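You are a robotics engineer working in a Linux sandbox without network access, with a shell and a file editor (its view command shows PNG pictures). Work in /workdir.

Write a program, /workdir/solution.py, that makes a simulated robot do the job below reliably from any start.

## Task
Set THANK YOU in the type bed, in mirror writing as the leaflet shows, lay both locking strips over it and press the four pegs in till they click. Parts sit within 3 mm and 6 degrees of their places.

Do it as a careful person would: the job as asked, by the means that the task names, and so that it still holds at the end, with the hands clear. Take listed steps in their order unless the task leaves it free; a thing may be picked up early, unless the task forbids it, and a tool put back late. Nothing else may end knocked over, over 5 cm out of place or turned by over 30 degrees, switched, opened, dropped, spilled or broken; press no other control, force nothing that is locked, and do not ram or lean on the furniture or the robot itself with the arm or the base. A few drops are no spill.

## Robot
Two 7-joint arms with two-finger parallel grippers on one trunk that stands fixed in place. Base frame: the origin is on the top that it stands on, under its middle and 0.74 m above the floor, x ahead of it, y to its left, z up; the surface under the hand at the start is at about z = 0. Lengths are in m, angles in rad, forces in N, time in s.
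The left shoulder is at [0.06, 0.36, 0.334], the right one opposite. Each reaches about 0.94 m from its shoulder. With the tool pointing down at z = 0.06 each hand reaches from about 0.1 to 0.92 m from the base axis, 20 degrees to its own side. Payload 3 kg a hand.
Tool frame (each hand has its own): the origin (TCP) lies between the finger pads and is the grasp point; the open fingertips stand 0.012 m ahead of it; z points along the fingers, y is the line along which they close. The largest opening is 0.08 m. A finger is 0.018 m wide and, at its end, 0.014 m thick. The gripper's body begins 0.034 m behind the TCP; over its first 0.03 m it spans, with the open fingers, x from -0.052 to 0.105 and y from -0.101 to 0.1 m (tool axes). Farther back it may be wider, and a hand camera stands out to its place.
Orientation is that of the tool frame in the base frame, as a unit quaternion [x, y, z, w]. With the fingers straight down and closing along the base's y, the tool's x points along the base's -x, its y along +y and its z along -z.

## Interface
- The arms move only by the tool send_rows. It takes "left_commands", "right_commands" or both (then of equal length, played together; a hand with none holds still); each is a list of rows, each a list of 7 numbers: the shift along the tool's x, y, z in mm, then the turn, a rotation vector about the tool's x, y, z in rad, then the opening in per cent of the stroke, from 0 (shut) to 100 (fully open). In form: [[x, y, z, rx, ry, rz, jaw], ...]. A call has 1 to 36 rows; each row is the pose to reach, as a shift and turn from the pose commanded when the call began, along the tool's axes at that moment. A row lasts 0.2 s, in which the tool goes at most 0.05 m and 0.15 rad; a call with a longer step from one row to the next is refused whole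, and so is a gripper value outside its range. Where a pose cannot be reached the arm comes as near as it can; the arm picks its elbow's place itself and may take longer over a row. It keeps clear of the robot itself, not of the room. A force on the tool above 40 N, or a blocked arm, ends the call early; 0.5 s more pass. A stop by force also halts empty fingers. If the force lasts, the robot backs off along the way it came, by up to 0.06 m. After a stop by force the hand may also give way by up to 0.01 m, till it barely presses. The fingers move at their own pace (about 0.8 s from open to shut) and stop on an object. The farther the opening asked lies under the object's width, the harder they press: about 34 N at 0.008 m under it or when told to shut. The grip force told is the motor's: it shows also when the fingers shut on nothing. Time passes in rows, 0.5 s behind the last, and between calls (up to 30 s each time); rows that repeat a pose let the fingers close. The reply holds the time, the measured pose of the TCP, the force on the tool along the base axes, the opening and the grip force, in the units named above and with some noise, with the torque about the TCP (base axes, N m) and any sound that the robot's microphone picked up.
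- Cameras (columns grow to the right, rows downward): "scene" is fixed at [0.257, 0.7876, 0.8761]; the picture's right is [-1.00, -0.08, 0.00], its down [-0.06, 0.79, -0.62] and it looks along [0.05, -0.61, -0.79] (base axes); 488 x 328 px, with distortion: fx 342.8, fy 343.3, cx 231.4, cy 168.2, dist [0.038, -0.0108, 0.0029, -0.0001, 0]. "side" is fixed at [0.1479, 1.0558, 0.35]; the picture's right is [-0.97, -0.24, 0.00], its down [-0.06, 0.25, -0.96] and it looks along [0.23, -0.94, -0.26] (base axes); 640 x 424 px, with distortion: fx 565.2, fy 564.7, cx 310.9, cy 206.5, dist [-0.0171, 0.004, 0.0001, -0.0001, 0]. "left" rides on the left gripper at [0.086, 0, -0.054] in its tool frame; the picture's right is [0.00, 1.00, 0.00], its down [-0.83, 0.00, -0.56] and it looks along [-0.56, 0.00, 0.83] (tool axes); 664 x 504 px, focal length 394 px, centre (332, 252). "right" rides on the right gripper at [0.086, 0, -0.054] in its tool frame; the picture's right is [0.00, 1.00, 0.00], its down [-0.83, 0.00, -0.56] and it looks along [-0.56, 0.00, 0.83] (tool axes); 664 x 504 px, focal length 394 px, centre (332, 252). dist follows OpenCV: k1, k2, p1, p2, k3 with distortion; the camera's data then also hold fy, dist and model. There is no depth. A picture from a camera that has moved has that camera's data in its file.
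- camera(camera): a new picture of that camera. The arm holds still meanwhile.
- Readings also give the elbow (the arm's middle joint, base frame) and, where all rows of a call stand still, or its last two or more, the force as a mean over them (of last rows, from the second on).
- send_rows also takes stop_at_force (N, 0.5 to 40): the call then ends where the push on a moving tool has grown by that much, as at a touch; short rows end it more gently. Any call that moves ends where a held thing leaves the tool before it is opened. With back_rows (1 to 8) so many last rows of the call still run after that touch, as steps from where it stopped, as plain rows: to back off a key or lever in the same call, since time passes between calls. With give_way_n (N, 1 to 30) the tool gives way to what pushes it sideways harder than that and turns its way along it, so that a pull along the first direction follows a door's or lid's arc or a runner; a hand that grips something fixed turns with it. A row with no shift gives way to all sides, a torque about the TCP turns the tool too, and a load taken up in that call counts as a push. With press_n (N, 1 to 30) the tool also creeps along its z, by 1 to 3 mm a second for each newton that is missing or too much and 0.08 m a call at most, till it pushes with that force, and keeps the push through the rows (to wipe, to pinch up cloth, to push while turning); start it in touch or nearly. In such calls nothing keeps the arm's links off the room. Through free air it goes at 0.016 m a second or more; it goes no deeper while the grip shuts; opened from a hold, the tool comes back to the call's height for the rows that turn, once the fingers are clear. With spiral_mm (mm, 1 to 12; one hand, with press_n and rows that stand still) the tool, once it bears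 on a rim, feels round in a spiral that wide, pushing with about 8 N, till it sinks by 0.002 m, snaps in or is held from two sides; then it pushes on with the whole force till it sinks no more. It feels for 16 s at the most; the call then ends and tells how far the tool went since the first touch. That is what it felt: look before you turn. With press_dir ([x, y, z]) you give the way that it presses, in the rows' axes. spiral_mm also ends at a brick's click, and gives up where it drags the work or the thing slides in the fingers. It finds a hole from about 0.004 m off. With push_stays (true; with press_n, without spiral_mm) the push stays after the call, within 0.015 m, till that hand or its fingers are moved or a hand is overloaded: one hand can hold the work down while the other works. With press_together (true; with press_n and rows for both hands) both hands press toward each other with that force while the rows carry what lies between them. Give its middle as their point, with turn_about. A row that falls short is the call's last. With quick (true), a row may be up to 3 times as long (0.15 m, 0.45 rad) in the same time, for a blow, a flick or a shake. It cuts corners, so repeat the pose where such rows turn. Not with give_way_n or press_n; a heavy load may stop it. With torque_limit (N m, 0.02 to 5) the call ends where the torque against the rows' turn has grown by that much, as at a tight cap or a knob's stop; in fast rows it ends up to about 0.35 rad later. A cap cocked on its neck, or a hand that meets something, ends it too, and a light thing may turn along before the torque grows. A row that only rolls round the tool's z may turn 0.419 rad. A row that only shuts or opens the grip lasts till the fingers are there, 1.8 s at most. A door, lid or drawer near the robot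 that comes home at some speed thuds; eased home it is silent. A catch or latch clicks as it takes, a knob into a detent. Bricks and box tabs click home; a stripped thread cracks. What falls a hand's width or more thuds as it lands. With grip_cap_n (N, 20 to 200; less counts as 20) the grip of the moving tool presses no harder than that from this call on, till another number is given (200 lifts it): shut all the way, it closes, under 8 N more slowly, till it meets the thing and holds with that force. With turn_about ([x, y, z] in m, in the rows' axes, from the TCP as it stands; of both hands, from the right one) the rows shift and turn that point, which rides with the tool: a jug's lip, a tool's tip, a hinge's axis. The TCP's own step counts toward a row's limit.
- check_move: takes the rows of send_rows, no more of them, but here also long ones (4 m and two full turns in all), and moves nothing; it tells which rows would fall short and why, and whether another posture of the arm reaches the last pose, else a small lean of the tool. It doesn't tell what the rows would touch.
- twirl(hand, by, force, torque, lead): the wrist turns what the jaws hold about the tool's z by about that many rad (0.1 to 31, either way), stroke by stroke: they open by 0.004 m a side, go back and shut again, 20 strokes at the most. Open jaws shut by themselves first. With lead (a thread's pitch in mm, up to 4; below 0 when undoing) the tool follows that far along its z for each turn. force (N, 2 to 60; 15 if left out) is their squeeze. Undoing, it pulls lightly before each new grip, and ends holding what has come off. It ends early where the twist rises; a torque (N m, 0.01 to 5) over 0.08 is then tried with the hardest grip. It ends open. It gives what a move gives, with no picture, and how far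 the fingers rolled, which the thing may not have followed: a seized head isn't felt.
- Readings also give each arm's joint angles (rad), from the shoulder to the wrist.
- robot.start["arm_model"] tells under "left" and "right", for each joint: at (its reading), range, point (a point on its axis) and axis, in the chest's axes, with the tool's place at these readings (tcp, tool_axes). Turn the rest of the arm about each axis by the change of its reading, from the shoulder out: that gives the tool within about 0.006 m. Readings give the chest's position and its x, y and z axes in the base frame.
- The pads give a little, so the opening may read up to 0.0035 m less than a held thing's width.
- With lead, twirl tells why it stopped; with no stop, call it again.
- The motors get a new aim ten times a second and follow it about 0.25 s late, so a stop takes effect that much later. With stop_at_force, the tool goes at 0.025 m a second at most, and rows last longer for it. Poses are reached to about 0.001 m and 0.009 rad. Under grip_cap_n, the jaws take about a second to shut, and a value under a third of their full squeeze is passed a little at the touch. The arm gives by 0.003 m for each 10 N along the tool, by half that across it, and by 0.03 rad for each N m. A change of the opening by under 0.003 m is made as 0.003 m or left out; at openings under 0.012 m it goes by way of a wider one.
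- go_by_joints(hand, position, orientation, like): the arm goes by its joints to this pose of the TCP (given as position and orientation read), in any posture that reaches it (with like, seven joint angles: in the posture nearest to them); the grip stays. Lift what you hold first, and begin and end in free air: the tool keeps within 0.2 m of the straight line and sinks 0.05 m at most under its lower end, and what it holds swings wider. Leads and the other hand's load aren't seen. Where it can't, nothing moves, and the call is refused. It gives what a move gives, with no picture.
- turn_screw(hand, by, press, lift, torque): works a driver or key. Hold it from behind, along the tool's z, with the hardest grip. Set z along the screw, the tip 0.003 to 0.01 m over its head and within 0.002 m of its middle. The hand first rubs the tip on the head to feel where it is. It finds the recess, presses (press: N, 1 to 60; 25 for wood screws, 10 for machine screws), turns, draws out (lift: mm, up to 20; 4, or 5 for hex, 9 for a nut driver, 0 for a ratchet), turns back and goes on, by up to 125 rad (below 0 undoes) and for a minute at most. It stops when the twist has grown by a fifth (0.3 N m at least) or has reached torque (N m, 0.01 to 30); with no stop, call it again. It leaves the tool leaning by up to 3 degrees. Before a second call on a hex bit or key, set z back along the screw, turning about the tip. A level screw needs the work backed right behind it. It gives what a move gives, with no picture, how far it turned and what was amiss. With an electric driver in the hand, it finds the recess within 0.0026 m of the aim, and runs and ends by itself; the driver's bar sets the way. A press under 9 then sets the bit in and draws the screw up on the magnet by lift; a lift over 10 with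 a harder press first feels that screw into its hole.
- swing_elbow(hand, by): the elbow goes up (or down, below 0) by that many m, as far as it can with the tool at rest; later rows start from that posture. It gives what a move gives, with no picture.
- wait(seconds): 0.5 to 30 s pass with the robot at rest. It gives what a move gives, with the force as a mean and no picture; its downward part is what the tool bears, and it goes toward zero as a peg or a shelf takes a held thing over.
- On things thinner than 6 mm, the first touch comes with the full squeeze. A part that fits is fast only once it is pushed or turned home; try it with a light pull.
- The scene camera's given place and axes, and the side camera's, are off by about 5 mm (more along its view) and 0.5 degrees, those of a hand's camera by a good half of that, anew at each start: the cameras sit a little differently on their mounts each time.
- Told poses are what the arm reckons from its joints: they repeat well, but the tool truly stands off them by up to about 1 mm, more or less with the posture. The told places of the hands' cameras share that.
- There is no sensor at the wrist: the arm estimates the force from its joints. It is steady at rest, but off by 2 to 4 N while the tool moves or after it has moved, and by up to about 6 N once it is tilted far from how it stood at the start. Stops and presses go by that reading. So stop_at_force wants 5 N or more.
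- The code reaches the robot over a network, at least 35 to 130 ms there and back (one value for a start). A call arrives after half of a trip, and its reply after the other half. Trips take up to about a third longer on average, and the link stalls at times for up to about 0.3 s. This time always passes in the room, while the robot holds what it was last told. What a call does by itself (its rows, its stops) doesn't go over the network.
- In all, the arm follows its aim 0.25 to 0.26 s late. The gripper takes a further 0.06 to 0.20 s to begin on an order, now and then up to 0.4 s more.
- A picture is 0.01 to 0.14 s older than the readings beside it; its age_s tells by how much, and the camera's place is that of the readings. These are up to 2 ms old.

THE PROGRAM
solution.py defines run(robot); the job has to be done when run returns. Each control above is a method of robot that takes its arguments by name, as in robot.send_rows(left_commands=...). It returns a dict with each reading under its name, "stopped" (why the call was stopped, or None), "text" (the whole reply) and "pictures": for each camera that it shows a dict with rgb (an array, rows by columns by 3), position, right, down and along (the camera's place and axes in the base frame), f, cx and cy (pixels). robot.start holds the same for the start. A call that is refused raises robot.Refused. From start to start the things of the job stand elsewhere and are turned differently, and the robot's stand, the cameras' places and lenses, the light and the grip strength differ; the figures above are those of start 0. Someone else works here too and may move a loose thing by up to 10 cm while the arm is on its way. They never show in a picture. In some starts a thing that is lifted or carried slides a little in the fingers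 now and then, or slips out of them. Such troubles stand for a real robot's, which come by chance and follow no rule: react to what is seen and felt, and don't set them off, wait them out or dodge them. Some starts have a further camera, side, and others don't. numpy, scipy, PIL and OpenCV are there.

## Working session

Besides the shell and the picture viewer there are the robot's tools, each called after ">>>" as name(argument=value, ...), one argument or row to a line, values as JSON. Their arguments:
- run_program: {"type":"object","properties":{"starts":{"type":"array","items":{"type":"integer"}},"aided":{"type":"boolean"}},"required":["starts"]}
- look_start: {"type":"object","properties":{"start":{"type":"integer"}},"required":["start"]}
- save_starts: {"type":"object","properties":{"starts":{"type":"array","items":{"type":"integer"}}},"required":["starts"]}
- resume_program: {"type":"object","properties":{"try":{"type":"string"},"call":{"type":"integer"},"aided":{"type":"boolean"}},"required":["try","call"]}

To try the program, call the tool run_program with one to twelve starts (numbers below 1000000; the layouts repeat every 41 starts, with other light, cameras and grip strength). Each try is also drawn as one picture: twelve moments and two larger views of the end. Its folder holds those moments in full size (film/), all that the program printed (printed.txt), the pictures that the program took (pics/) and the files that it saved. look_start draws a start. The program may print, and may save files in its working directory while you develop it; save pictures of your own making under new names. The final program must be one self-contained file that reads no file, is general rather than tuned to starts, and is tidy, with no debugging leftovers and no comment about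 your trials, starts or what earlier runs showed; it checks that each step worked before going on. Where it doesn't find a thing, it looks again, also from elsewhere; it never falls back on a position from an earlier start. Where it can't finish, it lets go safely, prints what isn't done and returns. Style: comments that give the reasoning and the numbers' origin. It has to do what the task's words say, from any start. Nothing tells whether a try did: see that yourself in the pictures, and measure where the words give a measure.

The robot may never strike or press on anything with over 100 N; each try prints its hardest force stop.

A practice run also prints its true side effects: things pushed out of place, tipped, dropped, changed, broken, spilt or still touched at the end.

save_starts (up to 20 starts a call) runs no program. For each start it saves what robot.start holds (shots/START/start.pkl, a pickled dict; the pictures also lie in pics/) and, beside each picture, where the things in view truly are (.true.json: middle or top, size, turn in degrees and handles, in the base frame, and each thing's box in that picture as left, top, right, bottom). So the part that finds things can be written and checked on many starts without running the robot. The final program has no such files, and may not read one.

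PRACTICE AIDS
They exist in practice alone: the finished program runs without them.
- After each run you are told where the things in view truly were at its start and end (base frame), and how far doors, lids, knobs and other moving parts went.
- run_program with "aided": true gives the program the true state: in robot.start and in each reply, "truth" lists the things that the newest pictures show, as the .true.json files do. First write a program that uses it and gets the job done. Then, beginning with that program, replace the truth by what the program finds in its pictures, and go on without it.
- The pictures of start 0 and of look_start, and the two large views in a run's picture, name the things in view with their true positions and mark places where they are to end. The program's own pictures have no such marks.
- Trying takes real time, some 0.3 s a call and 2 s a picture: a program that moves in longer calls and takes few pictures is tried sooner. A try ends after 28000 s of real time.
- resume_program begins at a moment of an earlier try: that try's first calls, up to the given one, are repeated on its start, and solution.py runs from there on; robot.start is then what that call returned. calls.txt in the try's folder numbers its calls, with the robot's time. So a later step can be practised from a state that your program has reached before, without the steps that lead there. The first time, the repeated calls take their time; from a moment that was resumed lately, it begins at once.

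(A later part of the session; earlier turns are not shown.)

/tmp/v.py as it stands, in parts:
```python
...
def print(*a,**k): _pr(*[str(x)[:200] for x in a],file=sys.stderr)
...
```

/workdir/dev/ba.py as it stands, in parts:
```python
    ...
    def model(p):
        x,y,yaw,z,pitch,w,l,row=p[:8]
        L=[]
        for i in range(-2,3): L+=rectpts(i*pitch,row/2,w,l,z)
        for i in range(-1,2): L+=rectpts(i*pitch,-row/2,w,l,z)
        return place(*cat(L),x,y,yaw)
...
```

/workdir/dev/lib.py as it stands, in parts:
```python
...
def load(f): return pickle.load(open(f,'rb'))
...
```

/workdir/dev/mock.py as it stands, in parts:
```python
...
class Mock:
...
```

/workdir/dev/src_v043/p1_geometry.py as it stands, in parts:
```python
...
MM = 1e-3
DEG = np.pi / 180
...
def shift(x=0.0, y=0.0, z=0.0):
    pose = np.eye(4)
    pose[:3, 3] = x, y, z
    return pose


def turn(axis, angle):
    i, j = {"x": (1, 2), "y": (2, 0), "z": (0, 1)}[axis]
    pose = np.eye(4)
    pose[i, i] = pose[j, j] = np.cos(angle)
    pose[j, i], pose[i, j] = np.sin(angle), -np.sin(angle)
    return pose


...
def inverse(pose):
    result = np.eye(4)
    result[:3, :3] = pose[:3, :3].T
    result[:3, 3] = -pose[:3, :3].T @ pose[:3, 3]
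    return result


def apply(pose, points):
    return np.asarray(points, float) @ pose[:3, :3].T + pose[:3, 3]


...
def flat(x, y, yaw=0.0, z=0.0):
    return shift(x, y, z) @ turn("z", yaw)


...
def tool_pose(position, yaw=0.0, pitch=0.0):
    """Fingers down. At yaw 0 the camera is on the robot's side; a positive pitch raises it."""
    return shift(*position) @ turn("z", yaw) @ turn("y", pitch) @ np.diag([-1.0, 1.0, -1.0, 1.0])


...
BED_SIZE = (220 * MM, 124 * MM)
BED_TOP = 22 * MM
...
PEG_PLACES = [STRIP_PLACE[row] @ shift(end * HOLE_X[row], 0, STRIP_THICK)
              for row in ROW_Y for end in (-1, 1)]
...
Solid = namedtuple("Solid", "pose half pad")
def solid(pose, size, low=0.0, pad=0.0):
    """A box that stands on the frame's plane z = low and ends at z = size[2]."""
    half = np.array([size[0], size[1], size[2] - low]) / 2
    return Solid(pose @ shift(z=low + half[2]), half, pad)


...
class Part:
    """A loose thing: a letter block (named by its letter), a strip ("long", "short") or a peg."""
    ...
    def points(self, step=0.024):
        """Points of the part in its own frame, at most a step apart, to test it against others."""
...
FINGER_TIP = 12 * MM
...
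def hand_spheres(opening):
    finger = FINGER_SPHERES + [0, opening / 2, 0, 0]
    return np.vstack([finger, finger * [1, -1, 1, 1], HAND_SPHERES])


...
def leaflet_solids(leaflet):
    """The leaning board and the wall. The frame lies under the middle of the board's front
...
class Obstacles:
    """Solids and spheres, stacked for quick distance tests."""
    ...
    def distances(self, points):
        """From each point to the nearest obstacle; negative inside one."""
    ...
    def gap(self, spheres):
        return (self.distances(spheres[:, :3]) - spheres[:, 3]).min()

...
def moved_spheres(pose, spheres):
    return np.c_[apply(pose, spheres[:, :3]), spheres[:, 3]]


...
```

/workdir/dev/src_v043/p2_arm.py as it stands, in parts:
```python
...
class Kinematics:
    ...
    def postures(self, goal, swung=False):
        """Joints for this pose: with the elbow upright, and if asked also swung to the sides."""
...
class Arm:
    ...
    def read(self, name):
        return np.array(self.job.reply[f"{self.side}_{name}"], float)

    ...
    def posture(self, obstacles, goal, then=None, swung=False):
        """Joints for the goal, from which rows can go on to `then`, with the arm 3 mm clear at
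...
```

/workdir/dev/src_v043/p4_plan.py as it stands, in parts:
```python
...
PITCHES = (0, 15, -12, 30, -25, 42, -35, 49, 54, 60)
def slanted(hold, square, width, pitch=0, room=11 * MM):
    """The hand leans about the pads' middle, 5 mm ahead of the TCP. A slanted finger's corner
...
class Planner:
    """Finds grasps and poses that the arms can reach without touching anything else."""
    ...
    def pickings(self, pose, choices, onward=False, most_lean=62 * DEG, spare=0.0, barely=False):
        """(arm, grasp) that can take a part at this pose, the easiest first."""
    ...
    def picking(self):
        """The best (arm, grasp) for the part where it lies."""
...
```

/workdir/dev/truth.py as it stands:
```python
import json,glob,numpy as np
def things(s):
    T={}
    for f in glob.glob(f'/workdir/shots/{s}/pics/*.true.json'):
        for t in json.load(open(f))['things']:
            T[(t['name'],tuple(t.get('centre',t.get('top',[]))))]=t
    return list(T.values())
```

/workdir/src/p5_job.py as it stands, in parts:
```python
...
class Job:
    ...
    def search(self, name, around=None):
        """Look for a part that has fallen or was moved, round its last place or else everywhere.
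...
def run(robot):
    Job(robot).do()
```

>>> run_program(
  starts=[109,110,111,112,113,114,115,116,117,118,119,120],
)

```text
start 109: the program ran to its end; ended at 880 s after 586 calls; force stops 0; side effects: none; picture: runs/043_start109/film.png
truly, at the start (base frame, m): letter t block middle [0.3, 0.211, 0.019], turned -85.0 degrees; letter h block middle [0.475, -0.037, 0.019], turned -69.0 degrees; letter a block middle [0.298, 0.315, 0.019], turned 0.0 degrees; letter n block middle [0.185, 0.074, 0.019], turned -132.0 degrees; letter k block middle [0.339, 0.388, 0.019], turned -77.0 degrees; long locking strip middle [0.486, 0.42, 0.004], turned -179.0 degrees; letter y block middle [0.155, -0.188, 0.019], turned -77.0 degrees; letter o block middle [0.434, 0.053, 0.019], turned 147.0 degrees; letter u block middle [0.144, -0.02, 0.019], turned -108.0 degrees; short locking strip middle [0.489, 0.226, 0.004], turned -83.0 degrees; locking peg middle [0.491, 0.106, 0.009], turned -150.0 degrees; locking peg middle [0.316, -0.128, 0.009], turned 136.0 degrees; locking peg middle [0.531, -0.328, 0.009], turned 146.0 degrees; locking peg middle [0.204, -0.057, 0.009], turned 176.0 degrees; leaflet middle [0.664, 0.05, 0.133], turned -90.0 degrees; carton of blank cards middle [0.69, -0.57, 0.035], turned -83.0 degrees
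truly, at the end (base frame, m): letter t block middle [0.339, -0.01, 0.031], turned -89.0 degrees; letter h block middle [0.339, 0.02, 0.031], turned -90.0 degrees; letter a block middle [0.339, 0.05, 0.031], turned -90.0 degrees; letter n block middle [0.339, 0.08, 0.031], turned -90.0 degrees; letter k block middle [0.339, 0.11, 0.031], turned -90.0 degrees; long locking strip middle [0.339, 0.05, 0.03], turned 90.0 degrees; letter y block middle [0.281, 0.02, 0.031], turned -90.0 degrees; letter o block middle [0.281, 0.05, 0.031], turned 90.0 degrees; letter u block middle [0.281, 0.08, 0.031], turned -90.0 degrees; short locking strip middle [0.281, 0.05, 0.03], turned -90.0 degrees; locking peg middle [0.339, -0.04, 0.034], turned 89.0 degrees; locking peg middle [0.281, 0.11, 0.034], turned 77.0 degrees; locking peg middle [0.281, -0.01, 0.034], turned -82.0 degrees; locking peg middle [0.339, 0.14, 0.034], turned 87.0 degrees; letter e block middle [0.285, 0.36, 0.019], turned -75.0 degrees
Done: THANK YOU is set, both strips lie over it and all four pegs clicked.

start 110: the program ran to its end; ended at 905 s after 591 calls; force stops 0; side effects: none; picture: runs/043_start110/film.png
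truly, at the start (base frame, m): letter t block middle [0.509, 0.362, 0.019], turned -90.0 degrees; letter h block middle [0.555, -0.326, 0.019], turned 94.0 degrees; letter a block middle [0.147, 0.238, 0.019], turned 27.0 degrees; letter n block middle [0.108, -0.182, 0.019], turned -71.0 degrees; letter k block middle [0.515, 0.041, 0.019], turned -166.0 degrees; long locking strip middle [0.397, 0.287, 0.004], turned -102.0 degrees; letter y block middle [0.469, -0.067, 0.019], turned -126.0 degrees; letter o block middle [0.174, -0.047, 0.019], turned 173.0 degrees; letter u block middle [0.353, -0.197, 0.019], turned 45.0 degrees; short locking strip middle [0.444, 0.067, 0.004], turned -95.0 degrees; locking peg middle [0.401, 0.006, 0.009], turned -12.0 degrees; locking peg middle [0.519, -0.236, 0.009], turned 110.0 degrees; locking peg middle [0.5, -0.119, 0.009], turned -59.0 degrees; locking peg middle [0.428, -0.416, 0.009], turned -127.0 degrees; leaflet middle [0.657, -0.025, 0.133], turned -92.0 degrees; letter l block middle [0.28, -0.245, 0.019], turned -110.0 degrees
truly, at the end (base frame, m): letter t block middle [0.339, -0.06, 0.031], turned -90.0 degrees; letter h block middle [0.339, -0.03, 0.031], turned 90.0 degrees; letter a block middle [0.339, 0.0, 0.031], turned -90.0 degrees; letter n block middle [0.339, 0.03, 0.031], turned -90.0 degrees; letter k block middle [0.339, 0.06, 0.031], turned -90.0 degrees; long locking strip middle [0.339, 0.0, 0.03], turned -90.0 degrees; letter y block middle [0.281, -0.03, 0.031], turned -90.0 degrees; letter o block middle [0.281, 0.0, 0.031], turned -90.0 degrees; letter u block middle [0.281, 0.03, 0.031], turned -90.0 degrees; short locking strip middle [0.281, 0.0, 0.03], turned -90.0 degrees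; locking peg middle [0.339, -0.09, 0.034], turned -89.0 degrees; locking peg middle [0.281, 0.06, 0.034], turned -105.0 degrees; locking peg middle [0.339, 0.09, 0.034], turned -74.0 degrees; locking peg middle [0.281, -0.06, 0.034], turned -80.0 degrees
Done: THANK YOU is set, both strips lie over it and all four pegs clicked.

start 111: the program ran to its end; ended at 893 s after 570 calls; force stops 0; side effects: none; picture: runs/043_start111/film.png
truly, at the start (base frame, m): letter t block middle [0.472, 0.232, 0.019], turned 53.0 degrees; letter h block middle [0.214, -0.128, 0.019], turned 146.0 degrees; letter a block middle [0.321, 0.359, 0.019], turned -141.0 degrees; letter n block middle [0.268, -0.067, 0.019], turned 95.0 degrees; letter k block middle [0.203, 0.094, 0.019], turned 176.0 degrees; long locking strip middle [0.447, 0.465, 0.004], turned 30.0 degrees; letter y block middle [0.223, -0.244, 0.019], turned 103.0 degrees; letter o block middle [0.455, 0.326, 0.019], turned 20.0 degrees; letter u block middle [0.498, 0.01, 0.019], turned -7.0 degrees; short locking strip middle [0.318, 0.257, 0.004], turned -6.0 degrees; locking peg middle [0.402, -0.266, 0.009], turned -57.0 degrees; locking peg middle [0.368, -0.188, 0.009], turned -62.0 degrees; locking peg middle [0.453, 0.092, 0.009], turned -46.0 degrees; locking peg middle [0.394, -0.035, 0.009], turned -3.0 degrees; leaflet middle [0.639, 0.112, 0.133], turned -89.0 degrees; letter e block middle [0.285, 0.41, 0.019], turned -75.0 degrees
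truly, at the end (base frame, m): letter t block middle [0.339, 0.04, 0.031], turned -90.0 degrees; letter h block middle [0.339, 0.07, 0.031], turned 90.0 degrees; letter a block middle [0.339, 0.1, 0.031], turned -90.0 degrees; letter n block middle [0.339, 0.13, 0.031], turned 90.0 degrees; letter k block middle [0.339, 0.16, 0.031], turned -90.0 degrees; long locking strip middle [0.339, 0.1, 0.03], turned -90.0 degrees; letter y block middle [0.281, 0.07, 0.031], turned -90.0 degrees; letter o block middle [0.281, 0.1, 0.031], turned -90.0 degrees; letter u block middle [0.281, 0.13, 0.031], turned -90.0 degrees; short locking strip middle [0.281, 0.101, 0.03], turned 90.0 degrees; locking peg middle [0.281, 0.16, 0.034], turned 104.0 degrees; locking peg middle [0.281, 0.04, 0.034], turned -100.0 degrees; locking peg middle [0.339, 0.19, 0.034], turned -105.0 degrees; locking peg middle [0.339, 0.01, 0.034], turned -105.0 degrees; letter e block middle [0.285, 0.41, 0.019], turned -75.0 degrees
Done: THANK YOU is set, both strips lie over it and all four pegs clicked.

start 112: the program ran to its end; ended at 859 s after 592 calls; force stops 0; side effects: none; picture: runs/043_start112/film.png
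truly, at the start (base frame, m): letter t block middle [0.191, 0.273, 0.019], turned 154.0 degrees; letter h block middle [0.505, -0.135, 0.019], turned 166.0 degrees; letter a block middle [0.429, 0.184, 0.019], turned 51.0 degrees; letter n block middle [0.511, -0.057, 0.019], turned 80.0 degrees; letter k block middle [0.282, 0.242, 0.019], turned 81.0 degrees; long locking strip middle [0.371, 0.33, 0.004], turned -167.0 degrees; letter y block middle [0.471, -0.276, 0.019], turned 70.0 degrees; letter o block middle [0.484, 0.184, 0.019], turned 130.0 degrees; letter u block middle [0.279, -0.3, 0.019], turned -80.0 degrees; short locking strip middle [0.165, 0.098, 0.004], turned 77.0 degrees; locking peg middle [0.226, -0.134, 0.009], turned 92.0 degrees; locking peg middle [0.398, -0.297, 0.009], turned 174.0 degrees; locking peg middle [0.454, 0.084, 0.009], turned -118.0 degrees; locking peg middle [0.193, -0.065, 0.009], turned 84.0 degrees; leaflet middle [0.659, 0.07, 0.133], turned -89.0 degrees; letter l block middle [0.28, -0.145, 0.019], turned -110.0 degrees
truly, at the end (base frame, m): letter t block middle [0.339, 0.04, 0.031], turned -90.0 degrees; letter h block middle [0.339, 0.07, 0.031], turned -90.0 degrees; letter a block middle [0.339, 0.1, 0.031], turned -90.0 degrees; letter n block middle [0.339, 0.13, 0.031], turned -90.0 degrees; letter k block middle [0.339, 0.16, 0.031], turned -90.0 degrees; long locking strip middle [0.339, 0.1, 0.03], turned 90.0 degrees; letter y block middle [0.281, 0.07, 0.031], turned -90.0 degrees; letter o block middle [0.281, 0.1, 0.031], turned 90.0 degrees; letter u block middle [0.281, 0.13, 0.031], turned -90.0 degrees; short locking strip middle [0.281, 0.1, 0.03], turned 90.0 degrees; locking peg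 middle [0.281, 0.04, 0.034], turned 105.0 degrees; locking peg middle [0.339, 0.19, 0.034], turned -100.0 degrees; locking peg middle [0.339, 0.01, 0.034], turned -105.0 degrees; locking peg middle [0.281, 0.16, 0.034], turned 87.0 degrees; letter e block middle [0.285, 0.41, 0.019], turned -75.0 degrees
Done: THANK YOU is set, both strips lie over it and all four pegs clicked.

start 113: the program ran to its end; ended at 855 s after 568 calls; force stops 0; side effects: none; picture: runs/043_start113/film.png
truly, at the start (base frame, m): letter t block middle [0.417, 0.347, 0.019], turned 152.0 degrees; letter h block middle [0.328, -0.18, 0.019], turned 86.0 degrees; letter a block middle [0.517, -0.073, 0.019], turned -175.0 degrees; letter n block middle [0.497, -0.263, 0.019], turned -54.0 degrees; letter k block middle [0.172, 0.033, 0.019], turned -58.0 degrees; long locking strip middle [0.477, 0.146, 0.004], turned -104.0 degrees; letter y block middle [0.331, -0.225, 0.019], turned -113.0 degrees; letter o block middle [0.323, 0.15, 0.019], turned -137.0 degrees; letter u block middle [0.302, -0.386, 0.019], turned 1.0 degrees; short locking strip middle [0.442, -0.065, 0.004], turned 103.0 degrees; locking peg middle [0.281, -0.159, 0.009], turned 35.0 degrees; locking peg middle [0.385, -0.095, 0.009], turned 17.0 degrees; locking peg middle [0.346, -0.292, 0.009], turned 174.0 degrees; locking peg middle [0.433, -0.033, 0.008], turned 123.0 degrees; leaflet middle [0.663, -0.012, 0.133], turned -91.0 degrees; letter l block middle [0.28, -0.245, 0.019], turned -110.0 degrees
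truly, at the end (base frame, m): letter t block middle [0.339, -0.06, 0.031], turned -90.0 degrees; letter h block middle [0.339, -0.03, 0.031], turned 90.0 degrees; letter a block middle [0.339, 0.0, 0.031], turned -90.0 degrees; letter n block middle [0.339, 0.03, 0.031], turned 90.0 degrees; letter k block middle [0.339, 0.06, 0.031], turned -90.0 degrees; long locking strip middle [0.338, 0.0, 0.03], turned -90.0 degrees; letter y block middle [0.281, -0.03, 0.031], turned -90.0 degrees; letter o block middle [0.281, 0.0, 0.031], turned -90.0 degrees; letter u block middle [0.281, 0.03, 0.031], turned -90.0 degrees; short locking strip middle [0.281, 0.0, 0.03], turned 90.0 degrees; locking peg middle [0.339, 0.09, 0.034], turned 78.0 degrees; locking peg middle [0.339, -0.09, 0.034], turned 16.0 degrees; locking peg middle [0.281, -0.06, 0.034], turned 102.0 degrees; locking peg middle [0.281, 0.06, 0.034], turned -105.0 degrees
Done: THANK YOU is set, both strips lie over it and all four pegs clicked.

start 114: the program ran to its end; ended at 954 s after 647 calls; force stops 0; side effects: none; picture: runs/043_start114/film.png
truly, at the start (base frame, m): letter t block middle [0.441, 0.17, 0.019], turned 39.0 degrees; letter h block middle [0.263, -0.365, 0.019], turned -158.0 degrees; letter a block middle [0.176, -0.002, 0.019], turned -160.0 degrees; letter n block middle [0.486, -0.001, 0.019], turned 33.0 degrees; letter k block middle [0.305, 0.112, 0.019], turned 109.0 degrees; long locking strip middle [0.506, 0.169, 0.004], turned -97.0 degrees; letter y block middle [0.386, -0.439, 0.019], turned 111.0 degrees; letter o block middle [0.203, -0.061, 0.019], turned 8.0 degrees; letter u block middle [0.449, -0.148, 0.019], turned -150.0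 degrees; short locking strip middle [0.421, 0.038, 0.004], turned -89.0 degrees; locking peg middle [0.229, -0.451, 0.009], turned -155.0 degrees; locking peg middle [0.501, -0.238, 0.009], turned -8.0 degrees; locking peg middle [0.412, -0.267, 0.009], turned 88.0 degrees; locking peg middle [0.379, -0.52, 0.009], turned 59.0 degrees; leaflet middle [0.664, -0.05, 0.133], turned -90.0 degrees; carton of blank cards middle [0.69, -0.67, 0.035], turned -83.0 degrees
truly, at the end (base frame, m): letter t block middle [0.339, -0.11, 0.031], turned -90.0 degrees; letter h block middle [0.339, -0.08, 0.031], turned -90.0 degrees; letter a block middle [0.339, -0.05, 0.031], turned -90.0 degrees; letter n block middle [0.339, -0.02, 0.031], turned 90.0 degrees; letter k block middle [0.339, 0.01, 0.031], turned -90.0 degrees; long locking strip middle [0.339, -0.05, 0.03], turned -90.0 degrees; letter y block middle [0.281, -0.08, 0.031], turned -90.0 degrees; letter o block middle [0.281, -0.05, 0.031], turned -90.0 degrees; letter u block middle [0.281, -0.02, 0.031], turned -90.0 degrees; short locking strip middle [0.282, -0.05, 0.03], turned -90.0 degrees; locking peg middle [0.339, -0.14, 0.034], turned 105.0 degrees; locking peg middle [0.339, 0.04, 0.034], turned -133.0 degrees; locking peg middle [0.281, -0.11, 0.034], turned -106.0 degrees; locking peg middle [0.281, 0.01, 0.034], turned -77.0 degrees
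Notice: block K is no longer where it was; looking for it.
Done: THANK YOU is set, both strips lie over it and all four pegs clicked.

start 115: the program ran to its end; ended at 840 s after 591 calls; force stops 0; side effects: none; picture: runs/043_start115/film.png
truly, at the start (base frame, m): letter t block middle [0.278, 0.196, 0.019], turned -79.0 degrees; letter h block middle [0.339, -0.226, 0.019], turned -92.0 degrees; letter a block middle [0.166, 0.006, 0.019], turned 178.0 degrees; letter n block middle [0.516, -0.12, 0.019], turned -168.0 degrees; letter k block middle [0.368, 0.353, 0.019], turned -159.0 degrees; long locking strip middle [0.551, 0.284, 0.004], turned -175.0 degrees; letter y block middle [0.283, -0.15, 0.019], turned 32.0 degrees; letter o block middle [0.429, -0.091, 0.019], turned 38.0 degrees; letter u block middle [0.097, -0.208, 0.019], turned 148.0 degrees; short locking strip middle [0.468, 0.116, 0.004], turned -157.0 degrees; locking peg middle [0.262, -0.352, 0.009], turned -71.0 degrees; locking peg middle [0.484, -0.065, 0.009], turned -124.0 degrees; locking peg middle [0.48, -0.008, 0.009], turned -173.0 degrees; locking peg middle [0.174, -0.15, 0.009], turned 107.0 degrees; leaflet middle [0.662, 0.008, 0.133], turned -90.0 degrees; letter l block middle [0.28, -0.245, 0.019], turned -110.0 degrees
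truly, at the end (base frame, m): letter t block middle [0.339, -0.06, 0.031], turned -90.0 degrees; letter h block middle [0.339, -0.03, 0.031], turned -90.0 degrees; letter a block middle [0.339, 0.0, 0.031], turned -90.0 degrees; letter n block middle [0.339, 0.03, 0.031], turned -90.0 degrees; letter k block middle [0.339, 0.06, 0.031], turned -90.0 degrees; long locking strip middle [0.339, 0.0, 0.03], turned 90.0 degrees; letter y block middle [0.281, -0.03, 0.031], turned -90.0 degrees; letter o block middle [0.281, 0.0, 0.031], turned 90.0 degrees; short locking strip middle [0.281, 0.0, 0.03], turned 90.0 degrees; locking peg middle [0.281, -0.06, 0.034], turned 103.0 degrees; locking peg middle [0.339, 0.09, 0.034], turned -84.0 degrees; locking peg middle [0.339, -0.09, 0.034], turned -77.0 degrees; locking peg middle [0.281, 0.06, 0.034], turned 99.0 degrees
Notice: block K is no longer where it was; looking for it.
Done: THANK YOU is set, both strips lie over it and all four pegs clicked.

start 116: the program ran to its end; ended at 1245 s after 800 calls; force stops 0; side effects: none; picture: runs/043_start116/film.png
truly, at the start (base frame, m): letter t block middle [0.366, 0.271, 0.019], turned -128.0 degrees; letter h block middle [0.324, -0.443, 0.019], turned 80.0 degrees; letter a block middle [0.288, 0.141, 0.019], turned 106.0 degrees; letter n block middle [0.342, -0.151, 0.019], turned 61.0 degrees; letter k block middle [0.231, 0.141, 0.019], turned -180.0 degrees; long locking strip middle [0.463, 0.347, 0.004], turned 85.0 degrees; letter y block middle [0.465, -0.377, 0.019], turned -60.0 degrees; letter o block middle [0.12, -0.007, 0.019], turned -126.0 degrees; letter u block middle [0.464, -0.131, 0.019], turned 176.0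 degrees; short locking strip middle [0.371, 0.13, 0.004], turned 100.0 degrees; locking peg middle [0.291, -0.18, 0.009], turned -156.0 degrees; locking peg middle [0.362, -0.069, 0.009], turned 121.0 degrees; locking peg middle [0.299, -0.239, 0.009], turned -72.0 degrees; locking peg middle [0.475, -0.044, 0.009], turned -124.0 degrees; leaflet middle [0.609, -0.021, 0.133], turned -91.0 degrees; carton of blank cards middle [0.64, -0.62, 0.035], turned -83.0 degrees
truly, at the end (base frame, m): letter t block middle [0.289, -0.06, 0.031], turned -90.0 degrees; letter h block middle [0.289, -0.03, 0.031], turned -90.0 degrees; letter a block middle [0.289, 0.0, 0.031], turned -90.0 degrees; letter n block middle [0.289, 0.03, 0.031], turned 90.0 degrees; letter k block middle [0.289, 0.06, 0.031], turned -90.0 degrees; long locking strip middle [0.289, 0.0, 0.03], turned -90.0 degrees; letter y block middle [0.231, -0.03, 0.031], turned -90.0 degrees; letter o block middle [0.231, 0.0, 0.031], turned 90.0 degrees; letter u block middle [0.231, 0.03, 0.031], turned -90.0 degrees; short locking strip middle [0.231, 0.0, 0.03], turned 90.0 degrees; locking peg middle [0.065, 0.257, 0.009], turned 144.0 degrees; locking peg middle [0.231, -0.06, 0.034], turned 76.0 degrees; locking peg middle [0.289, -0.09, 0.034], turned 105.0 degrees; locking peg middle [0.231, 0.06, 0.034], turned 75.0 degrees
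Notice: the short strip slipped out of the right hand; looking for it.
Notice: a peg slipped out of the right hand; looking for it.
Not done (a peg is not in its place: no hand can get at a peg). Still to be set: a peg.

start 117: the program ran to its end; ended at 1207 s after 770 calls; force stops 0; side effects: none; picture: runs/043_start117/film.png
truly, at the start (base frame, m): letter t block middle [0.415, 0.234, 0.019], turned 85.0 degrees; letter h block middle [0.195, -0.325, 0.019], turned 121.0 degrees; letter a block middle [0.254, -0.108, 0.019], turned -67.0 degrees; letter n block middle [0.479, -0.246, 0.019], turned -107.0 degrees; letter k block middle [0.493, 0.298, 0.019], turned -170.0 degrees; long locking strip middle [0.319, 0.331, 0.004], turned 79.0 degrees; letter y block middle [0.543, -0.218, 0.019], turned -179.0 degrees; letter o block middle [0.06, 0.074, 0.019], turned -141.0 degrees; letter u block middle [0.311, -0.131, 0.019], turned -79.0 degrees; short locking strip middle [0.431, 0.033, 0.004], turned -74.0 degrees; locking peg middle [0.182, -0.193, 0.009], turned -128.0 degrees; locking peg middle [0.435, -0.081, 0.009], turned 25.0 degrees; locking peg middle [0.361, -0.043, 0.009], turned -130.0 degrees; locking peg middle [0.441, 0.017, 0.017], turned 92.0 degrees; leaflet middle [0.613, 0.028, 0.133], turned -91.0 degrees; carton of blank cards middle [0.64, -0.57, 0.035], turned -83.0 degrees
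truly, at the end (base frame, m): letter t block middle [0.289, -0.01, 0.031], turned -90.0 degrees; letter h block middle [0.289, 0.02, 0.031], turned 90.0 degrees; letter a block middle [0.289, 0.05, 0.031], turned -90.0 degrees; letter n block middle [0.289, 0.08, 0.031], turned -90.0 degrees; letter k block middle [0.289, 0.11, 0.031], turned -90.0 degrees; long locking strip middle [0.289, 0.05, 0.03], turned 90.0 degrees; letter y block middle [0.231, 0.02, 0.031], turned -90.0 degrees; letter o block middle [0.231, 0.05, 0.031], turned 90.0 degrees; letter u block middle [0.231, 0.08, 0.031], turned -90.0 degrees; short locking strip middle [0.231, 0.05, 0.03], turned -90.0 degrees; locking peg middle [0.231, -0.01, 0.034], turned 57.0 degrees; locking peg middle [0.289, -0.04, 0.034], turned -105.0 degrees; locking peg middle [0.231, 0.11, 0.034], turned 104.0 degrees; locking peg middle [0.289, 0.14, 0.034], turned -16.0 degrees
Notice: a peg is no longer where it was; looking for it.
Notice: a peg may have rolled over; looking for it.
Done: THANK YOU is set, both strips lie over it and all four pegs clicked.

start 118: the program ran to its end; ended at 1103 s after 718 calls; force stops 0; side effects: none; picture: runs/043_start118/film.png
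truly, at the start (base frame, m): letter t block middle [0.385, 0.393, 0.019], turned -59.0 degrees; letter h block middle [0.427, 0.091, 0.019], turned 160.0 degrees; letter a block middle [0.178, 0.176, 0.019], turned 21.0 degrees; letter n block middle [0.211, -0.174, 0.019], turned 128.0 degrees; letter k block middle [0.239, 0.384, 0.019], turned -164.0 degrees; long locking strip middle [0.438, 0.485, 0.004], turned -176.0 degrees; letter y block middle [0.162, -0.111, 0.019], turned -34.0 degrees; letter o block middle [0.413, 0.177, 0.019], turned -55.0 degrees; letter u block middle [0.369, -0.144, 0.019], turned -88.0 degrees; short locking strip middle [0.486, 0.225, 0.004], turned 72.0 degrees; locking peg middle [0.391, 0.023, 0.009], turned -173.0 degrees; locking peg middle [0.285, 0.038, 0.009], turned 112.0 degrees; locking peg middle [0.493, 0.159, 0.01], turned 5.0 degrees; locking peg middle [0.217, -0.075, 0.009], turned -21.0 degrees; letter e block middle [0.285, 0.51, 0.019], turned -75.0 degrees; leaflet middle [0.66, 0.221, 0.133], turned -88.0 degrees
truly, at the end (base frame, m): letter t block middle [0.339, 0.14, 0.031], turned -90.0 degrees; letter h block middle [0.339, 0.17, 0.031], turned 90.0 degrees; letter a block middle [0.339, 0.2, 0.031], turned -90.0 degrees; letter n block middle [0.339, 0.23, 0.031], turned 90.0 degrees; letter k block middle [0.339, 0.26, 0.031], turned -90.0 degrees; long locking strip middle [0.339, 0.201, 0.03], turned 90.0 degrees; letter y block middle [0.281, 0.17, 0.031], turned -90.0 degrees; letter o block middle [0.281, 0.2, 0.031], turned -90.0 degrees; letter u block middle [0.281, 0.23, 0.031], turned -90.0 degrees; short locking strip middle [0.281, 0.2, 0.03], turned 90.0 degrees; locking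 peg middle [0.281, 0.26, 0.034], turned 100.0 degrees; locking peg middle [0.281, 0.14, 0.034], turned 105.0 degrees; locking peg middle [0.339, 0.11, 0.034], turned 76.0 degrees; locking peg middle [0.339, 0.29, 0.034], turned 75.0 degrees; letter e block middle [0.285, 0.51, 0.019], turned -75.0 degrees
Notice: block T is no longer where it was; looking for it.
Notice: a peg is no longer where it was; looking for it.
Done: THANK YOU is set, both strips lie over it and all four pegs clicked.

start 119: the program ran to its end; ended at 886 s after 578 calls; force stops 0; side effects: none; picture: runs/043_start119/film.png
truly, at the start (base frame, m): letter t block middle [0.226, 0.201, 0.019], turned -60.0 degrees; letter h block middle [0.247, -0.187, 0.019], turned -62.0 degrees; letter a block middle [0.248, 0.145, 0.019], turned -71.0 degrees; letter n block middle [0.513, -0.201, 0.019], turned -76.0 degrees; letter k block middle [0.337, 0.205, 0.019], turned 50.0 degrees; long locking strip middle [0.581, 0.242, 0.004], turned -171.0 degrees; letter y block middle [0.38, -0.164, 0.019], turned -144.0 degrees; letter o block middle [0.488, 0.353, 0.019], turned 172.0 degrees; letter u block middle [0.287, -0.327, 0.019], turned 12.0 degrees; short locking strip middle [0.475, -0.018, 0.004], turned -60.0 degrees; locking peg middle [0.371, -0.356, 0.009], turned -124.0 degrees; locking peg middle [0.197, -0.078, 0.009], turned 162.0 degrees; locking peg middle [0.353, -0.29, 0.009], turned -87.0 degrees; locking peg middle [0.339, -0.24, 0.009], turned 67.0 degrees; leaflet middle [0.66, -0.024, 0.133], turned -92.0 degrees; letter l block middle [0.28, -0.245, 0.019], turned -110.0 degrees
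truly, at the end (base frame, m): letter t block middle [0.339, -0.06, 0.031], turned -90.0 degrees; letter h block middle [0.339, -0.03, 0.031], turned -89.0 degrees; letter a block middle [0.339, 0.0, 0.031], turned -90.0 degrees; letter n block middle [0.339, 0.03, 0.031], turned -90.0 degrees; letter k block middle [0.339, 0.06, 0.031], turned -90.0 degrees; long locking strip middle [0.339, 0.0, 0.03], turned 90.0 degrees; letter y block middle [0.281, -0.03, 0.031], turned -90.0 degrees; letter o block middle [0.281, 0.0, 0.031], turned 90.0 degrees; letter u block middle [0.281, 0.03, 0.031], turned -90.0 degrees; short locking strip middle [0.281, 0.0, 0.03], turned -90.0 degrees; locking peg middle [0.281, -0.06, 0.034], turned -76.0 degrees; locking peg middle [0.339, 0.09, 0.034], turned 88.0 degrees; locking peg middle [0.281, 0.06, 0.034], turned -77.0 degrees; locking peg middle [0.339, -0.09, 0.034], turned 104.0 degrees
Done: THANK YOU is set, both strips lie over it and all four pegs clicked.

start 120: the program ran to its end; ended at 1068 s after 691 calls; force stops 0; side effects: none; picture: runs/043_start120/film.png
truly, at the start (base frame, m): letter t block middle [0.587, 0.213, 0.019], turned 105.0 degrees; letter h block middle [0.224, -0.364, 0.019], turned -118.0 degrees; letter a block middle [0.131, 0.204, 0.019], turned -59.0 degrees; letter n block middle [0.334, -0.243, 0.019], turned 24.0 degrees; letter k block middle [0.125, -0.004, 0.019], turned 147.0 degrees; long locking strip middle [0.401, 0.328, 0.004], turned 70.0 degrees; letter y block middle [0.194, -0.071, 0.019], turned 156.0 degrees; letter o block middle [0.463, 0.091, 0.019], turned -160.0 degrees; letter u block middle [0.127, -0.263, 0.019], turned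 164.0 degrees; short locking strip middle [0.433, -0.107, 0.004], turned -102.0 degrees; locking peg middle [0.374, -0.301, 0.009], turned 171.0 degrees; locking peg middle [0.433, -0.108, 0.014], turned 47.0 degrees; locking peg middle [0.497, -0.221, 0.009], turned -90.0 degrees; locking peg middle [0.356, -0.385, 0.009], turned 99.0 degrees; leaflet middle [0.656, -0.097, 0.133], turned -90.0 degrees; carton of blank cards middle [0.69, -0.67, 0.035], turned -83.0 degrees
truly, at the end (base frame, m): letter t block middle [0.339, -0.11, 0.031], turned -90.0 degrees; letter h block middle [0.339, -0.08, 0.031], turned -90.0 degrees; letter a block middle [0.339, -0.05, 0.031], turned -90.0 degrees; letter n block middle [0.339, -0.02, 0.031], turned -90.0 degrees; letter k block middle [0.339, 0.01, 0.031], turned -90.0 degrees; long locking strip middle [0.34, -0.05, 0.03], turned -90.0 degrees; letter y block middle [0.281, -0.08, 0.031], turned -90.0 degrees; letter o block middle [0.281, -0.05, 0.031], turned 90.0 degrees; letter u block middle [0.281, -0.02, 0.031], turned -90.0 degrees; short locking strip middle [0.282, -0.051, 0.03], turned -90.0 degrees; locking peg middle [0.339, -0.14, 0.034], turned -91.0 degrees; locking peg middle [0.281, -0.11, 0.034], turned -104.0 degrees; locking peg middle [0.281, 0.01, 0.034], turned -75.0 degrees; locking peg middle [0.339, 0.04, 0.034], turned 96.0 degrees
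Done: THANK YOU is set, both strips lie over it and all four pegs clicked.
```

```bash
cd /workdir && cat > /tmp/s.py <<'EOF'
import glob,json,cv2,numpy as np
def pics(run): return sorted(glob.glob(run+'/pics/*.png'),key=lambda f:int(f.split('/')[-1].split('_')[0]))
def near(run,pt,n,size):
    out=[]
    for f in pics(run)[::-1]:
        try: c=json.load(open(f[:-4]+'.json'))
        except Exception: continue
        c=c.get('camera',c) if isinstance(c.get('camera'),dict) else c
        d=np.array(pt)-c['position']; z=d@c['along']
        if z<0.05 or np.linalg.norm(d)>0.4: continue
        u,v=c['f']*(d@c['right'])/z+c['cx'],c['f']*(d@c['down'])/z+c['cy']
        if 60<u<600 and 40<v<400:
            r=size*c['f']/np.linalg.norm(d); s=160/r
            im=cv2.warpAffine(cv2.imread(f),np.array([[s,0,-(u-r)*s],[0,s,-(v-r)*s]]),(320,320),flags=cv2.INTER_CUBIC)
            cv2.putText(im,run[-3:]+' '+f.split('/')[-1],(3,14),0,0.5,(255,0,0),1); out.append(im)
        if len(out)==n: break
    return out
a=near('runs/043_start116',(0.065,0.257,0.009),3,0.11)+near('runs/043_start115',(0.31,0.0,0.04),1,0.12)
cv2.imwrite('pics/m.png',np.hstack(a))
EOF
python /tmp/s.py
```

```text
(no output)
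```

View /workdir/pics/m.png

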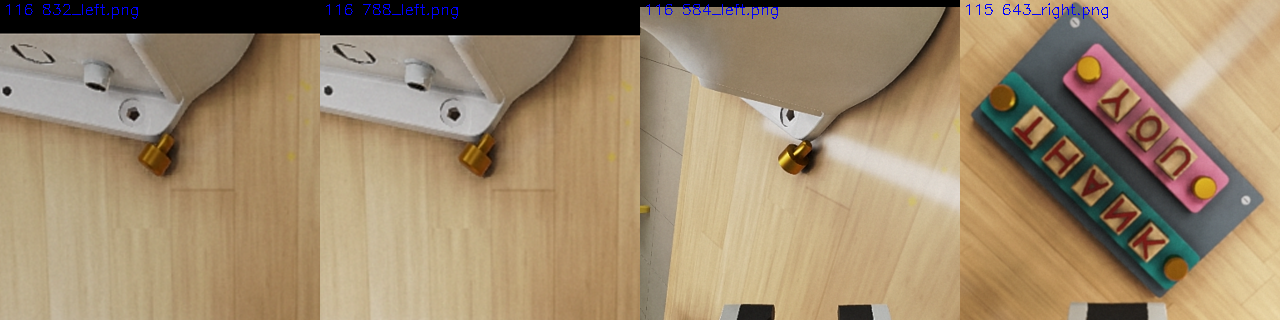

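```bash
cd /workdir && cat > dev/t_corner.py <<'EOF'
exec(open('dev/mock.py').read().split("if __name__")[0])
W=Mock(116%41,0,0); job=Job(W); T=job.table; T.bed,T.leaflet,T.rack=W.T.bed,W.T.leaflet,W.T.rack
for a in job.arms: a.bed=T.bed
print([a.model.shoulder for a in job.arms]); print(np.array([job.arms[0].model.low,job.arms[0].model.high]))
peg=Part('peg',flat(0.065,0.257,float(sys.argv[1])*DEG,0.009)@turn('y',np.pi/2)); T.parts=[peg]
print('head at',apply(peg.pose,(0,0,0.006)))
P=Planner(job,peg,PEG_PLACES[0]); rnd=np.random.default_rng(0)
pts=apply(peg.pose,peg.points(3*MM)); res=[]
hs=hand_spheres(0.03)
for _ in range(60000):
    R=tool_pose((0,0,0),rnd.uniform(0,6.28),rnd.uniform(-40,65)*DEG)@turn('x',rnd.normal()*0.2)
    c=apply(peg.pose,(0,0,0.006))+rnd.uniform(-0.006,0.006,3)*[1,1,0.5]+[0,0,0.003]
    tool=shift(*c)@R@shift(rnd.uniform(-0.007,0.007),0,-rnd.uniform(0.003,0.010))
    S=moved_spheres(tool,hs); g=P.obstacles.gap(S)
    if g>-0.012: res.append((g,tool))
res.sort(key=lambda r:-r[0]); print(len(res))
n=0
for g,tool in res[:400]:
    ok=[a.side for a in job.arms if a.posture(P.room,tool,None,swung=True) is not None]
    ik=[a.side for a in job.arms if next(a.model.postures(tool,True),None) is not None]
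    if ik:
        n+=1
        if n<12: print(round(g*1000,1),tool[:3,3],'z',tool[:3,2],'y',tool[:3,1],ik,ok)
print(n,'best gap',res[0][0])
EOF
OMP_NUM_THREADS=1 python dev/t_corner.py -36; cat dev/drops.py | head -20; grep -rh "check \|REFUSED" runs/0[34]*/log.txt | sed -E 's/^ *#[0-9]+ //; s/[0-9.]+//g' | cut -c1-170 | sort | uniq -c | sort -rn | head
```

```text
[array([0.06 , 0.36 , 0.334]), array([ 0.06 , -0.36 ,  0.334])]
[[-2.762 -1.628 -2.762  0.75  -2.762 -0.476 -3.568]
 [ 2.762  1.628  2.762  3.007  2.762  3.024  1.997]]
head at [0.07  0.253 0.009]
1374
1.2 [0.076 0.244 0.023] z [-0.149  0.851 -0.503] y [ 0.987  0.099 -0.125] ['left'] ['left']
1.0 [0.067 0.241 0.018] z [-0.125  0.825 -0.551] y [0.979 0.193 0.067] ['left'] ['left']
0.9 [0.076 0.238 0.017] z [-0.226  0.501 -0.835] y [-0.962 -0.249  0.111] ['right'] ['right']
0.5 [0.074 0.24  0.019] z [-0.128  0.556 -0.821] y [-0.901 -0.411 -0.137] ['right'] ['right']
0.3 [0.072 0.243 0.022] z [ 0.003  0.585 -0.811] y [-0.99  -0.112 -0.084] ['right'] ['right']
-0.2 [0.076 0.24  0.019] z [-0.032  0.541 -0.841] y [-0.96  -0.252 -0.126] ['right'] ['right']
-0.3 [0.067 0.239 0.018] z [-0.192  0.52  -0.833] y [-0.98  -0.059  0.189] ['right'] ['right']
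-0.3 [0.073 0.245 0.02 ] z [-0.115  0.84  -0.53 ] y [0.965 0.222 0.143] ['left'] ['left']
-0.5 [0.077 0.239 0.018] z [-0.382  0.739 -0.555] y [ 0.924  0.327 -0.199] ['left', 'right'] ['left']
-0.6 [0.076 0.24  0.02 ] z [-0.272  0.777 -0.567] y [ 0.954  0.294 -0.054] ['left'] ['left']
-0.9 [0.076 0.243 0.018] z [-0.032  0.583 -0.812] y [-0.923 -0.329 -0.2  ] ['left', 'right'] ['left', 'right']
400 best gap 0.0011592503612378778
import re,glob,sys,numpy as np
np.set_printoptions(precision=0,suppress=True)
for f in sorted(glob.glob('/workdir/runs/*/log.txt')):
    if int(f.split('/')[-2][:3])<int(sys.argv[1]): continue
    L=open(f).read().split('\n')
    for i,l in enumerate(L):
        m=re.search(r'#(\d+) t([\d.]+) (\w+) (\w+) (\{.*?\}) \[(.*?)\].*held thing left',l)
        if not m: continue
        what=re.search(r'Lost (.*) slipped',' '.join(L[i:i+3]))
        if not what or ('peg' in what[1])!=(len(sys.argv)<3): continue
        p=np.array(m[6].split(),float)
        ctx=[re.search(r'#\d+ (\w+)',x)[1] for x in L[:i] if re.search(r'#\d+ (pick|hand_over|set_part|put_down) ',x)][-1]
        g=[x for x in L[:i] if ' grip ' in x][-1]; hold=re.search(r'Grasp\((\w+)',g)[1]
        found=None
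        for x in L[i:]:
            if re.search(r'#\d+ pick ',x): break
            k=re.search(r'^  ? ? ?-> \w+<\[(.*?)\] \[(.*?)\]',x)
            if k: found=np.array(k[1].split(),float); break
        print(f.split('/')[-2],what[1],m[3][:4],ctx,hold,p,'thud' if 'thud' in l else '','->',found,None if found is None else round(np.linalg.norm((found-p)[:2])))
    132 REFUSED go_by_joints it found no way there; nothing moved
      3 check left  row : the arm would meet the robot's body; short by  m and  rad; no cle
      3 check left  row : the arm would meet the other arm; short by  m and  rad; no clea
      2 check right  row : the arm would meet the other arm; short by  m and  rad; no clea
      2 check right  row : the arm would meet the other arm; short by  m and  rad; no cle
      2 check right  row : the arm would meet the other arm; short by  m and  rad; anothe
      2 check left  row : the arm would meet the other arm; short by  m and  rad; no cle
      1 check right  row : the arm would meet the robot's body; short by  m and  rad; no cle
      1 check right  row : the arm would meet the other arm; short by  m and  rad; another
      1 check left  row : the arm would meet the other arm; short by  m and  rad; no clear 
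```

```bash
cd /workdir && python dev/drops.py 31 > /tmp/d.txt; wc -l < /tmp/d.txt; python - <<'EOF'
import re,numpy as np
D=[]
for l in open('/tmp/d.txt'):
    m=re.search(r'(\w+) a peg (\w+) (\w+) (\w+) \[(.*?)\].*-> (\[.*?\]|None) (\S+)',l)
    if not m: print(l[:120]); continue
    p=np.array(m[5].split(),float)
    if m[6]=='None': print('none',m[1],m[3],p); continue
    q=np.array(m[6][1:-1].split(),float); D.append((int(m[7]),m[1][:3],m[2],m[3][:4],int(p[2]),q.astype(int).tolist()))
D.sort(reverse=True); print([d[0] for d in D]); print(*D[:9],sep='\n')
EOF
```

```text
34
none 034_start30 hand_over [420.  -0. 110.]
[175, 143, 123, 106, 88, 76, 75, 64, 62, 59, 51, 50, 49, 44, 43, 38, 32, 29, 27, 22, 21, 16, 16, 14, 14, 11, 9, 9, 8, 6, 6, 6, 4]
(175, '040', 'go_b', 'hand', 81, [387, 10, 9])
(143, '040', 'go_b', 'hand', 105, [240, 35, 52])
(123, '034', 'go_b', 'set_', 107, [407, -159, 12])
(106, '038', 'go_b', 'hand', 104, [338, -269, 8])
(88, '040', 'go_b', 'set_', 124, [415, 100, 12])
(76, '031', 'go_b', 'hand', 120, [366, -93, 9])
(75, '038', 'go_b', 'hand', 106, [400, 30, 9])
(64, '031', 'go_b', 'hand', 207, [399, 184, 9])
(62, '041', 'go_b', 'hand', 131, [186, -97, 12])
```

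```bash
cd /workdir && cat > dev/t_corner2.py <<'EOF'
exec(open('dev/mock.py').read().split("if __name__")[0])
W=Mock(116%41,0,0); job=Job(W); T=job.table; T.bed,T.leaflet,T.rack=W.T.bed,W.T.leaflet,W.T.rack
for a in job.arms: a.bed=T.bed
def edge_grasps(part,asides,depths,pitches,step):
    points = apply(part.pose, part.points(3 * MM))
    tips = {max(points[:, 2].max() - depth * MM, 2 * MM) for depth in depths}
    for yaw, tip,aside in itertools.product(np.arange(0, 360, step) * DEG, tips,asides):
        frame = turn("z", yaw)
        x, y, _ = apply(inverse(frame), points[points[:, 2] > tip]).T
        touch = (x[y > y.max() - MM].mean() + x[y < y.min() + MM].mean()) / 2
        square = frame @ tool_pose((touch+aside*MM, (y.max() + y.min()) / 2, tip + FINGER_TIP))
        yield from (slanted("skew", inverse(part.pose) @ square, np.ptp(y), pitch) for pitch in pitches)
def test(pose):
    peg=Part('peg',pose); T.parts=[peg]; P=Planner(job,peg,PEG_PLACES[0])
    try: P.picking(); return 'now'
    except Unreachable: pass
    for name,args in (('a4',((-4,4),(19,14.5,11),PITCHES,15)),('a7',((-7,7),(19,14.5,11),PITCHES,15)),('fine',((-7,7),(19,14,12),(-30,-33,-36,51,54,57),7.5))):
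        if next(P.pickings(pose,edge_grasps(peg,*args),barely=True),None): return name
    return 'none'
if sys.argv[1]=='116': print(test(flat(0.065,0.257,-36*DEG,0.009)@turn('y',np.pi/2))); sys.exit()
import collections
rnd=np.random.default_rng(1)
real={'mast':[Solid(shift(z=0.01),np.array([0.01,0.01,0.035]),0.04)],
 'pedestal':[Solid(shift(0.06,0.36,0.1),np.array([0,0,0.2]),0.075),solid(shift(-0.01,0.36),(0.17,0.19,0.02))],
 'leaflet':[s._replace(pad=0) for s in leaflet_solids(T.leaflet)[:3]],'bed':[solid(T.bed,(*BED_SIZE,BED_TOP))]}
for name in sys.argv[1:]:
    ob=Obstacles(real[name]); aim=real[name][0].pose[:2,3]; C=collections.Counter()
    while sum(C.values())<24:
        p=np.array([rnd.uniform(0.25,0.48),rnd.uniform(-0.2,0.3)]); to=aim+rnd.uniform(-0.12,0.12,2); d=(to-p)/np.linalg.norm(to-p); yaw=rnd.uniform(0,6.3)
        for k in range(500):
            pose=flat(*p+d*k*MM,yaw,0.009)@turn('y',np.pi/2)
            if ob.distances(apply(pose,Part('peg',None).points(4*MM))).min()<0.0005: break
        if 3<k<499: C[test(pose)]+=1
    print(name,dict(C),flush=True)
EOF
export OMP_NUM_THREADS=1; (python dev/t_corner2.py 116; timeout 500 python dev/t_corner2.py pedestal) & timeout 550 python dev/t_corner2.py bed leaflet mast; wait
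```

```text
none
bed {'now': 24}
leaflet {'now': 24}
mast {'now': 13, 'a4': 3, 'none': 6, 'a7': 1, 'fine': 1}
pedestal {'none': 21, 'a7': 2, 'now': 1}
```

```bash
cd /workdir && cat dev/tail_probe.py | head -40; grep -rl "robot's body" runs/*/printed.txt runs/*/log.txt | head; grep -h "robot's body" runs/0[012]*/printed.txt runs/0[012]*/log.txt 2>/dev/null | cut -c1-200 | head -12
```

```text
def run(robot):
    job = Job(robot); job.survey(job.find_work_place())
    ob = Obstacles(job.table.solids())
    for arm in job.arms:
        arm.set_jaw(0.0)
        for radius in (0.34, 0.45, 0.55, 0.65):
            for b in range(-60, 70, 5):
                tool = arm.model.from_polar(b * DEG, radius, 0.016)
                if 0.1 < tool[0, 3] < 0.45 and ob.gap(moved_spheres(tool, hand_spheres(0.02))) > 0.012 and arm.posture(arm.travel_obstacles(), hover(tool), tool) is not None: break
            else: continue
            try: arm.travel(hover(tool), tool)
            except Setback: continue
            out = tool[:2, 3] - arm.model.shoulder[:2]; out /= np.linalg.norm(out); side = np.array([-out[1], out[0]])
            for k in (0, 0.25, 0.5):
                arm.move(tool); arm.move(shift(z=-0.0035) @ tool, step=1.5 * MM); arm.send([arm.pose] * 3)
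                p0, f0 = arm.pose[:3, 3], arm.read('contact_force')
                d = np.r_[-k * out, -1]; d /= np.linalg.norm(d)
                arm.send([arm.pose] * 7, press_n=25, press_dir=(d @ arm.pose[:3, :3]).tolist())
                dp, df = (arm.pose[:3, 3] - p0) / MM, arm.read('contact_force') - f0
                print(arm.side, radius, b, k, 'move out/side/up', np.round([dp[:2] @ out, dp[:2] @ side, dp[2]], 1), 'F', np.round([df[:2] @ out, df[:2] @ side, df[2]], 1))
            arm.move(hover(tool))
        arm.park()
runs/006_start0/printed.txt
runs/011_start21/log.txt
runs/020_start0/log.txt
runs/024_start29/log.txt
runs/031_start11/log.txt
runs/036_start41/log.txt
runs/036_start70/log.txt
runs/040_start82/log.txt
{'stopped': None, 'text': "right hand would fall short: row 1, 2 (row 1: the arm would meet the robot's body; short by 0.0 m and 1.1 rad; no clear posture reaches the last pose from here; it does with
[0.33 0.3  0.04] [0.13 0.36 0.04] [-0.  0.  0.] 2 {'stopped': None, 'right hand would fall short': "row 12, 13, 14, 15, 16, 17, 18, 19, 20, 21, 22, 23, 24, 25, 26, 27, 28, 29, 30 (row 12: the arm woul
[0.2  0.1  0.04] [0.1  0.28 0.04] [-0.  0.  0.] 2 {'stopped': None, 'right hand would fall short': "row 16, 17, 18, 19, 20, 21, 22, 23, 24, 25, 26, 27, 28, 29, 30 (row 16: the arm would meet the robot
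[0.25 0.03 0.04] [0.05 0.03 0.04] [-0.  0.  0.] 2 {'stopped': None, 'right hand would fall short': "row 20, 21, 22, 23, 24, 25, 26, 27, 28, 29, 30 (row 20: the arm would meet the robot's body; short b
[0.2  0.1  0.04] [0.1  0.28 0.04] [46.  0.  0.] 2 {'stopped': None, 'right hand would fall short': "row 15, 16, 17, 18, 19, 20, 21, 22, 23, 24, 25, 26, 27, 28, 29, 30 (row 15: the arm would meet the r
[0.25 0.03 0.04] [0.05 0.03 0.04] [46.  0.  0.] 1 {'stopped': None, 'right hand would fall short': "row 24, 25, 26, 27, 28, 29 (row 24: the arm would meet the robot's body; short by 0.009 m and 0.0 ra
[0.33 0.3  0.04] [0.13 0.36 0.04] [90.  0.  0.] 2 {'stopped': None, 'right hand would fall short': "row 13, 14, 15, 16, 17, 18, 19, 20, 21, 22, 23, 24, 25, 26, 27, 28, 29, 30 (row 13: the arm would me
[0.2  0.1  0.04] [0.1  0.28 0.04] [90.  0.  0.] 2 {'stopped': None, 'right hand would fall short': "row 21, 22, 23, 24, 25, 26, 27, 28, 29, 30 (row 21: the arm would meet the robot's body; short by 0.
[0.25 0.03 0.04] [0.05 0.03 0.04] [90.  0.  0.] 1 {'stopped': None, 'right hand would fall short': "row 19, 20, 21, 22, 23, 24, 25, 26, 27, 28, 29 (row 19: the arm would meet the robot's body; short b
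[0.2  0.1  0.04] [0.1  0.28 0.04] [138.   0.   0.] 3 {'stopped': None, 'right hand would fall short': "row 22, 23, 24, 25, 26, 27, 28, 29, 30, 31 (row 22: the arm would meet the robot's body; short by
[0.25 0.03 0.04] [0.05 0.03 0.04] [138.   0.   0.] 3 {'stopped': None, 'right hand would fall short': "row 25, 26, 27, 28, 29, 30, 31 (row 25: the arm would meet the robot's body; short by 0.007 m and
[0.2  0.1  0.04] [0.1  0.28 0.04] [178.   0.   0.] 4 {'stopped': None, 'right hand would fall short': "row 19, 20, 21, 22, 23, 24, 25, 26, 27, 28, 29, 30, 31, 32 (row 19: the arm would meet the robot'
```

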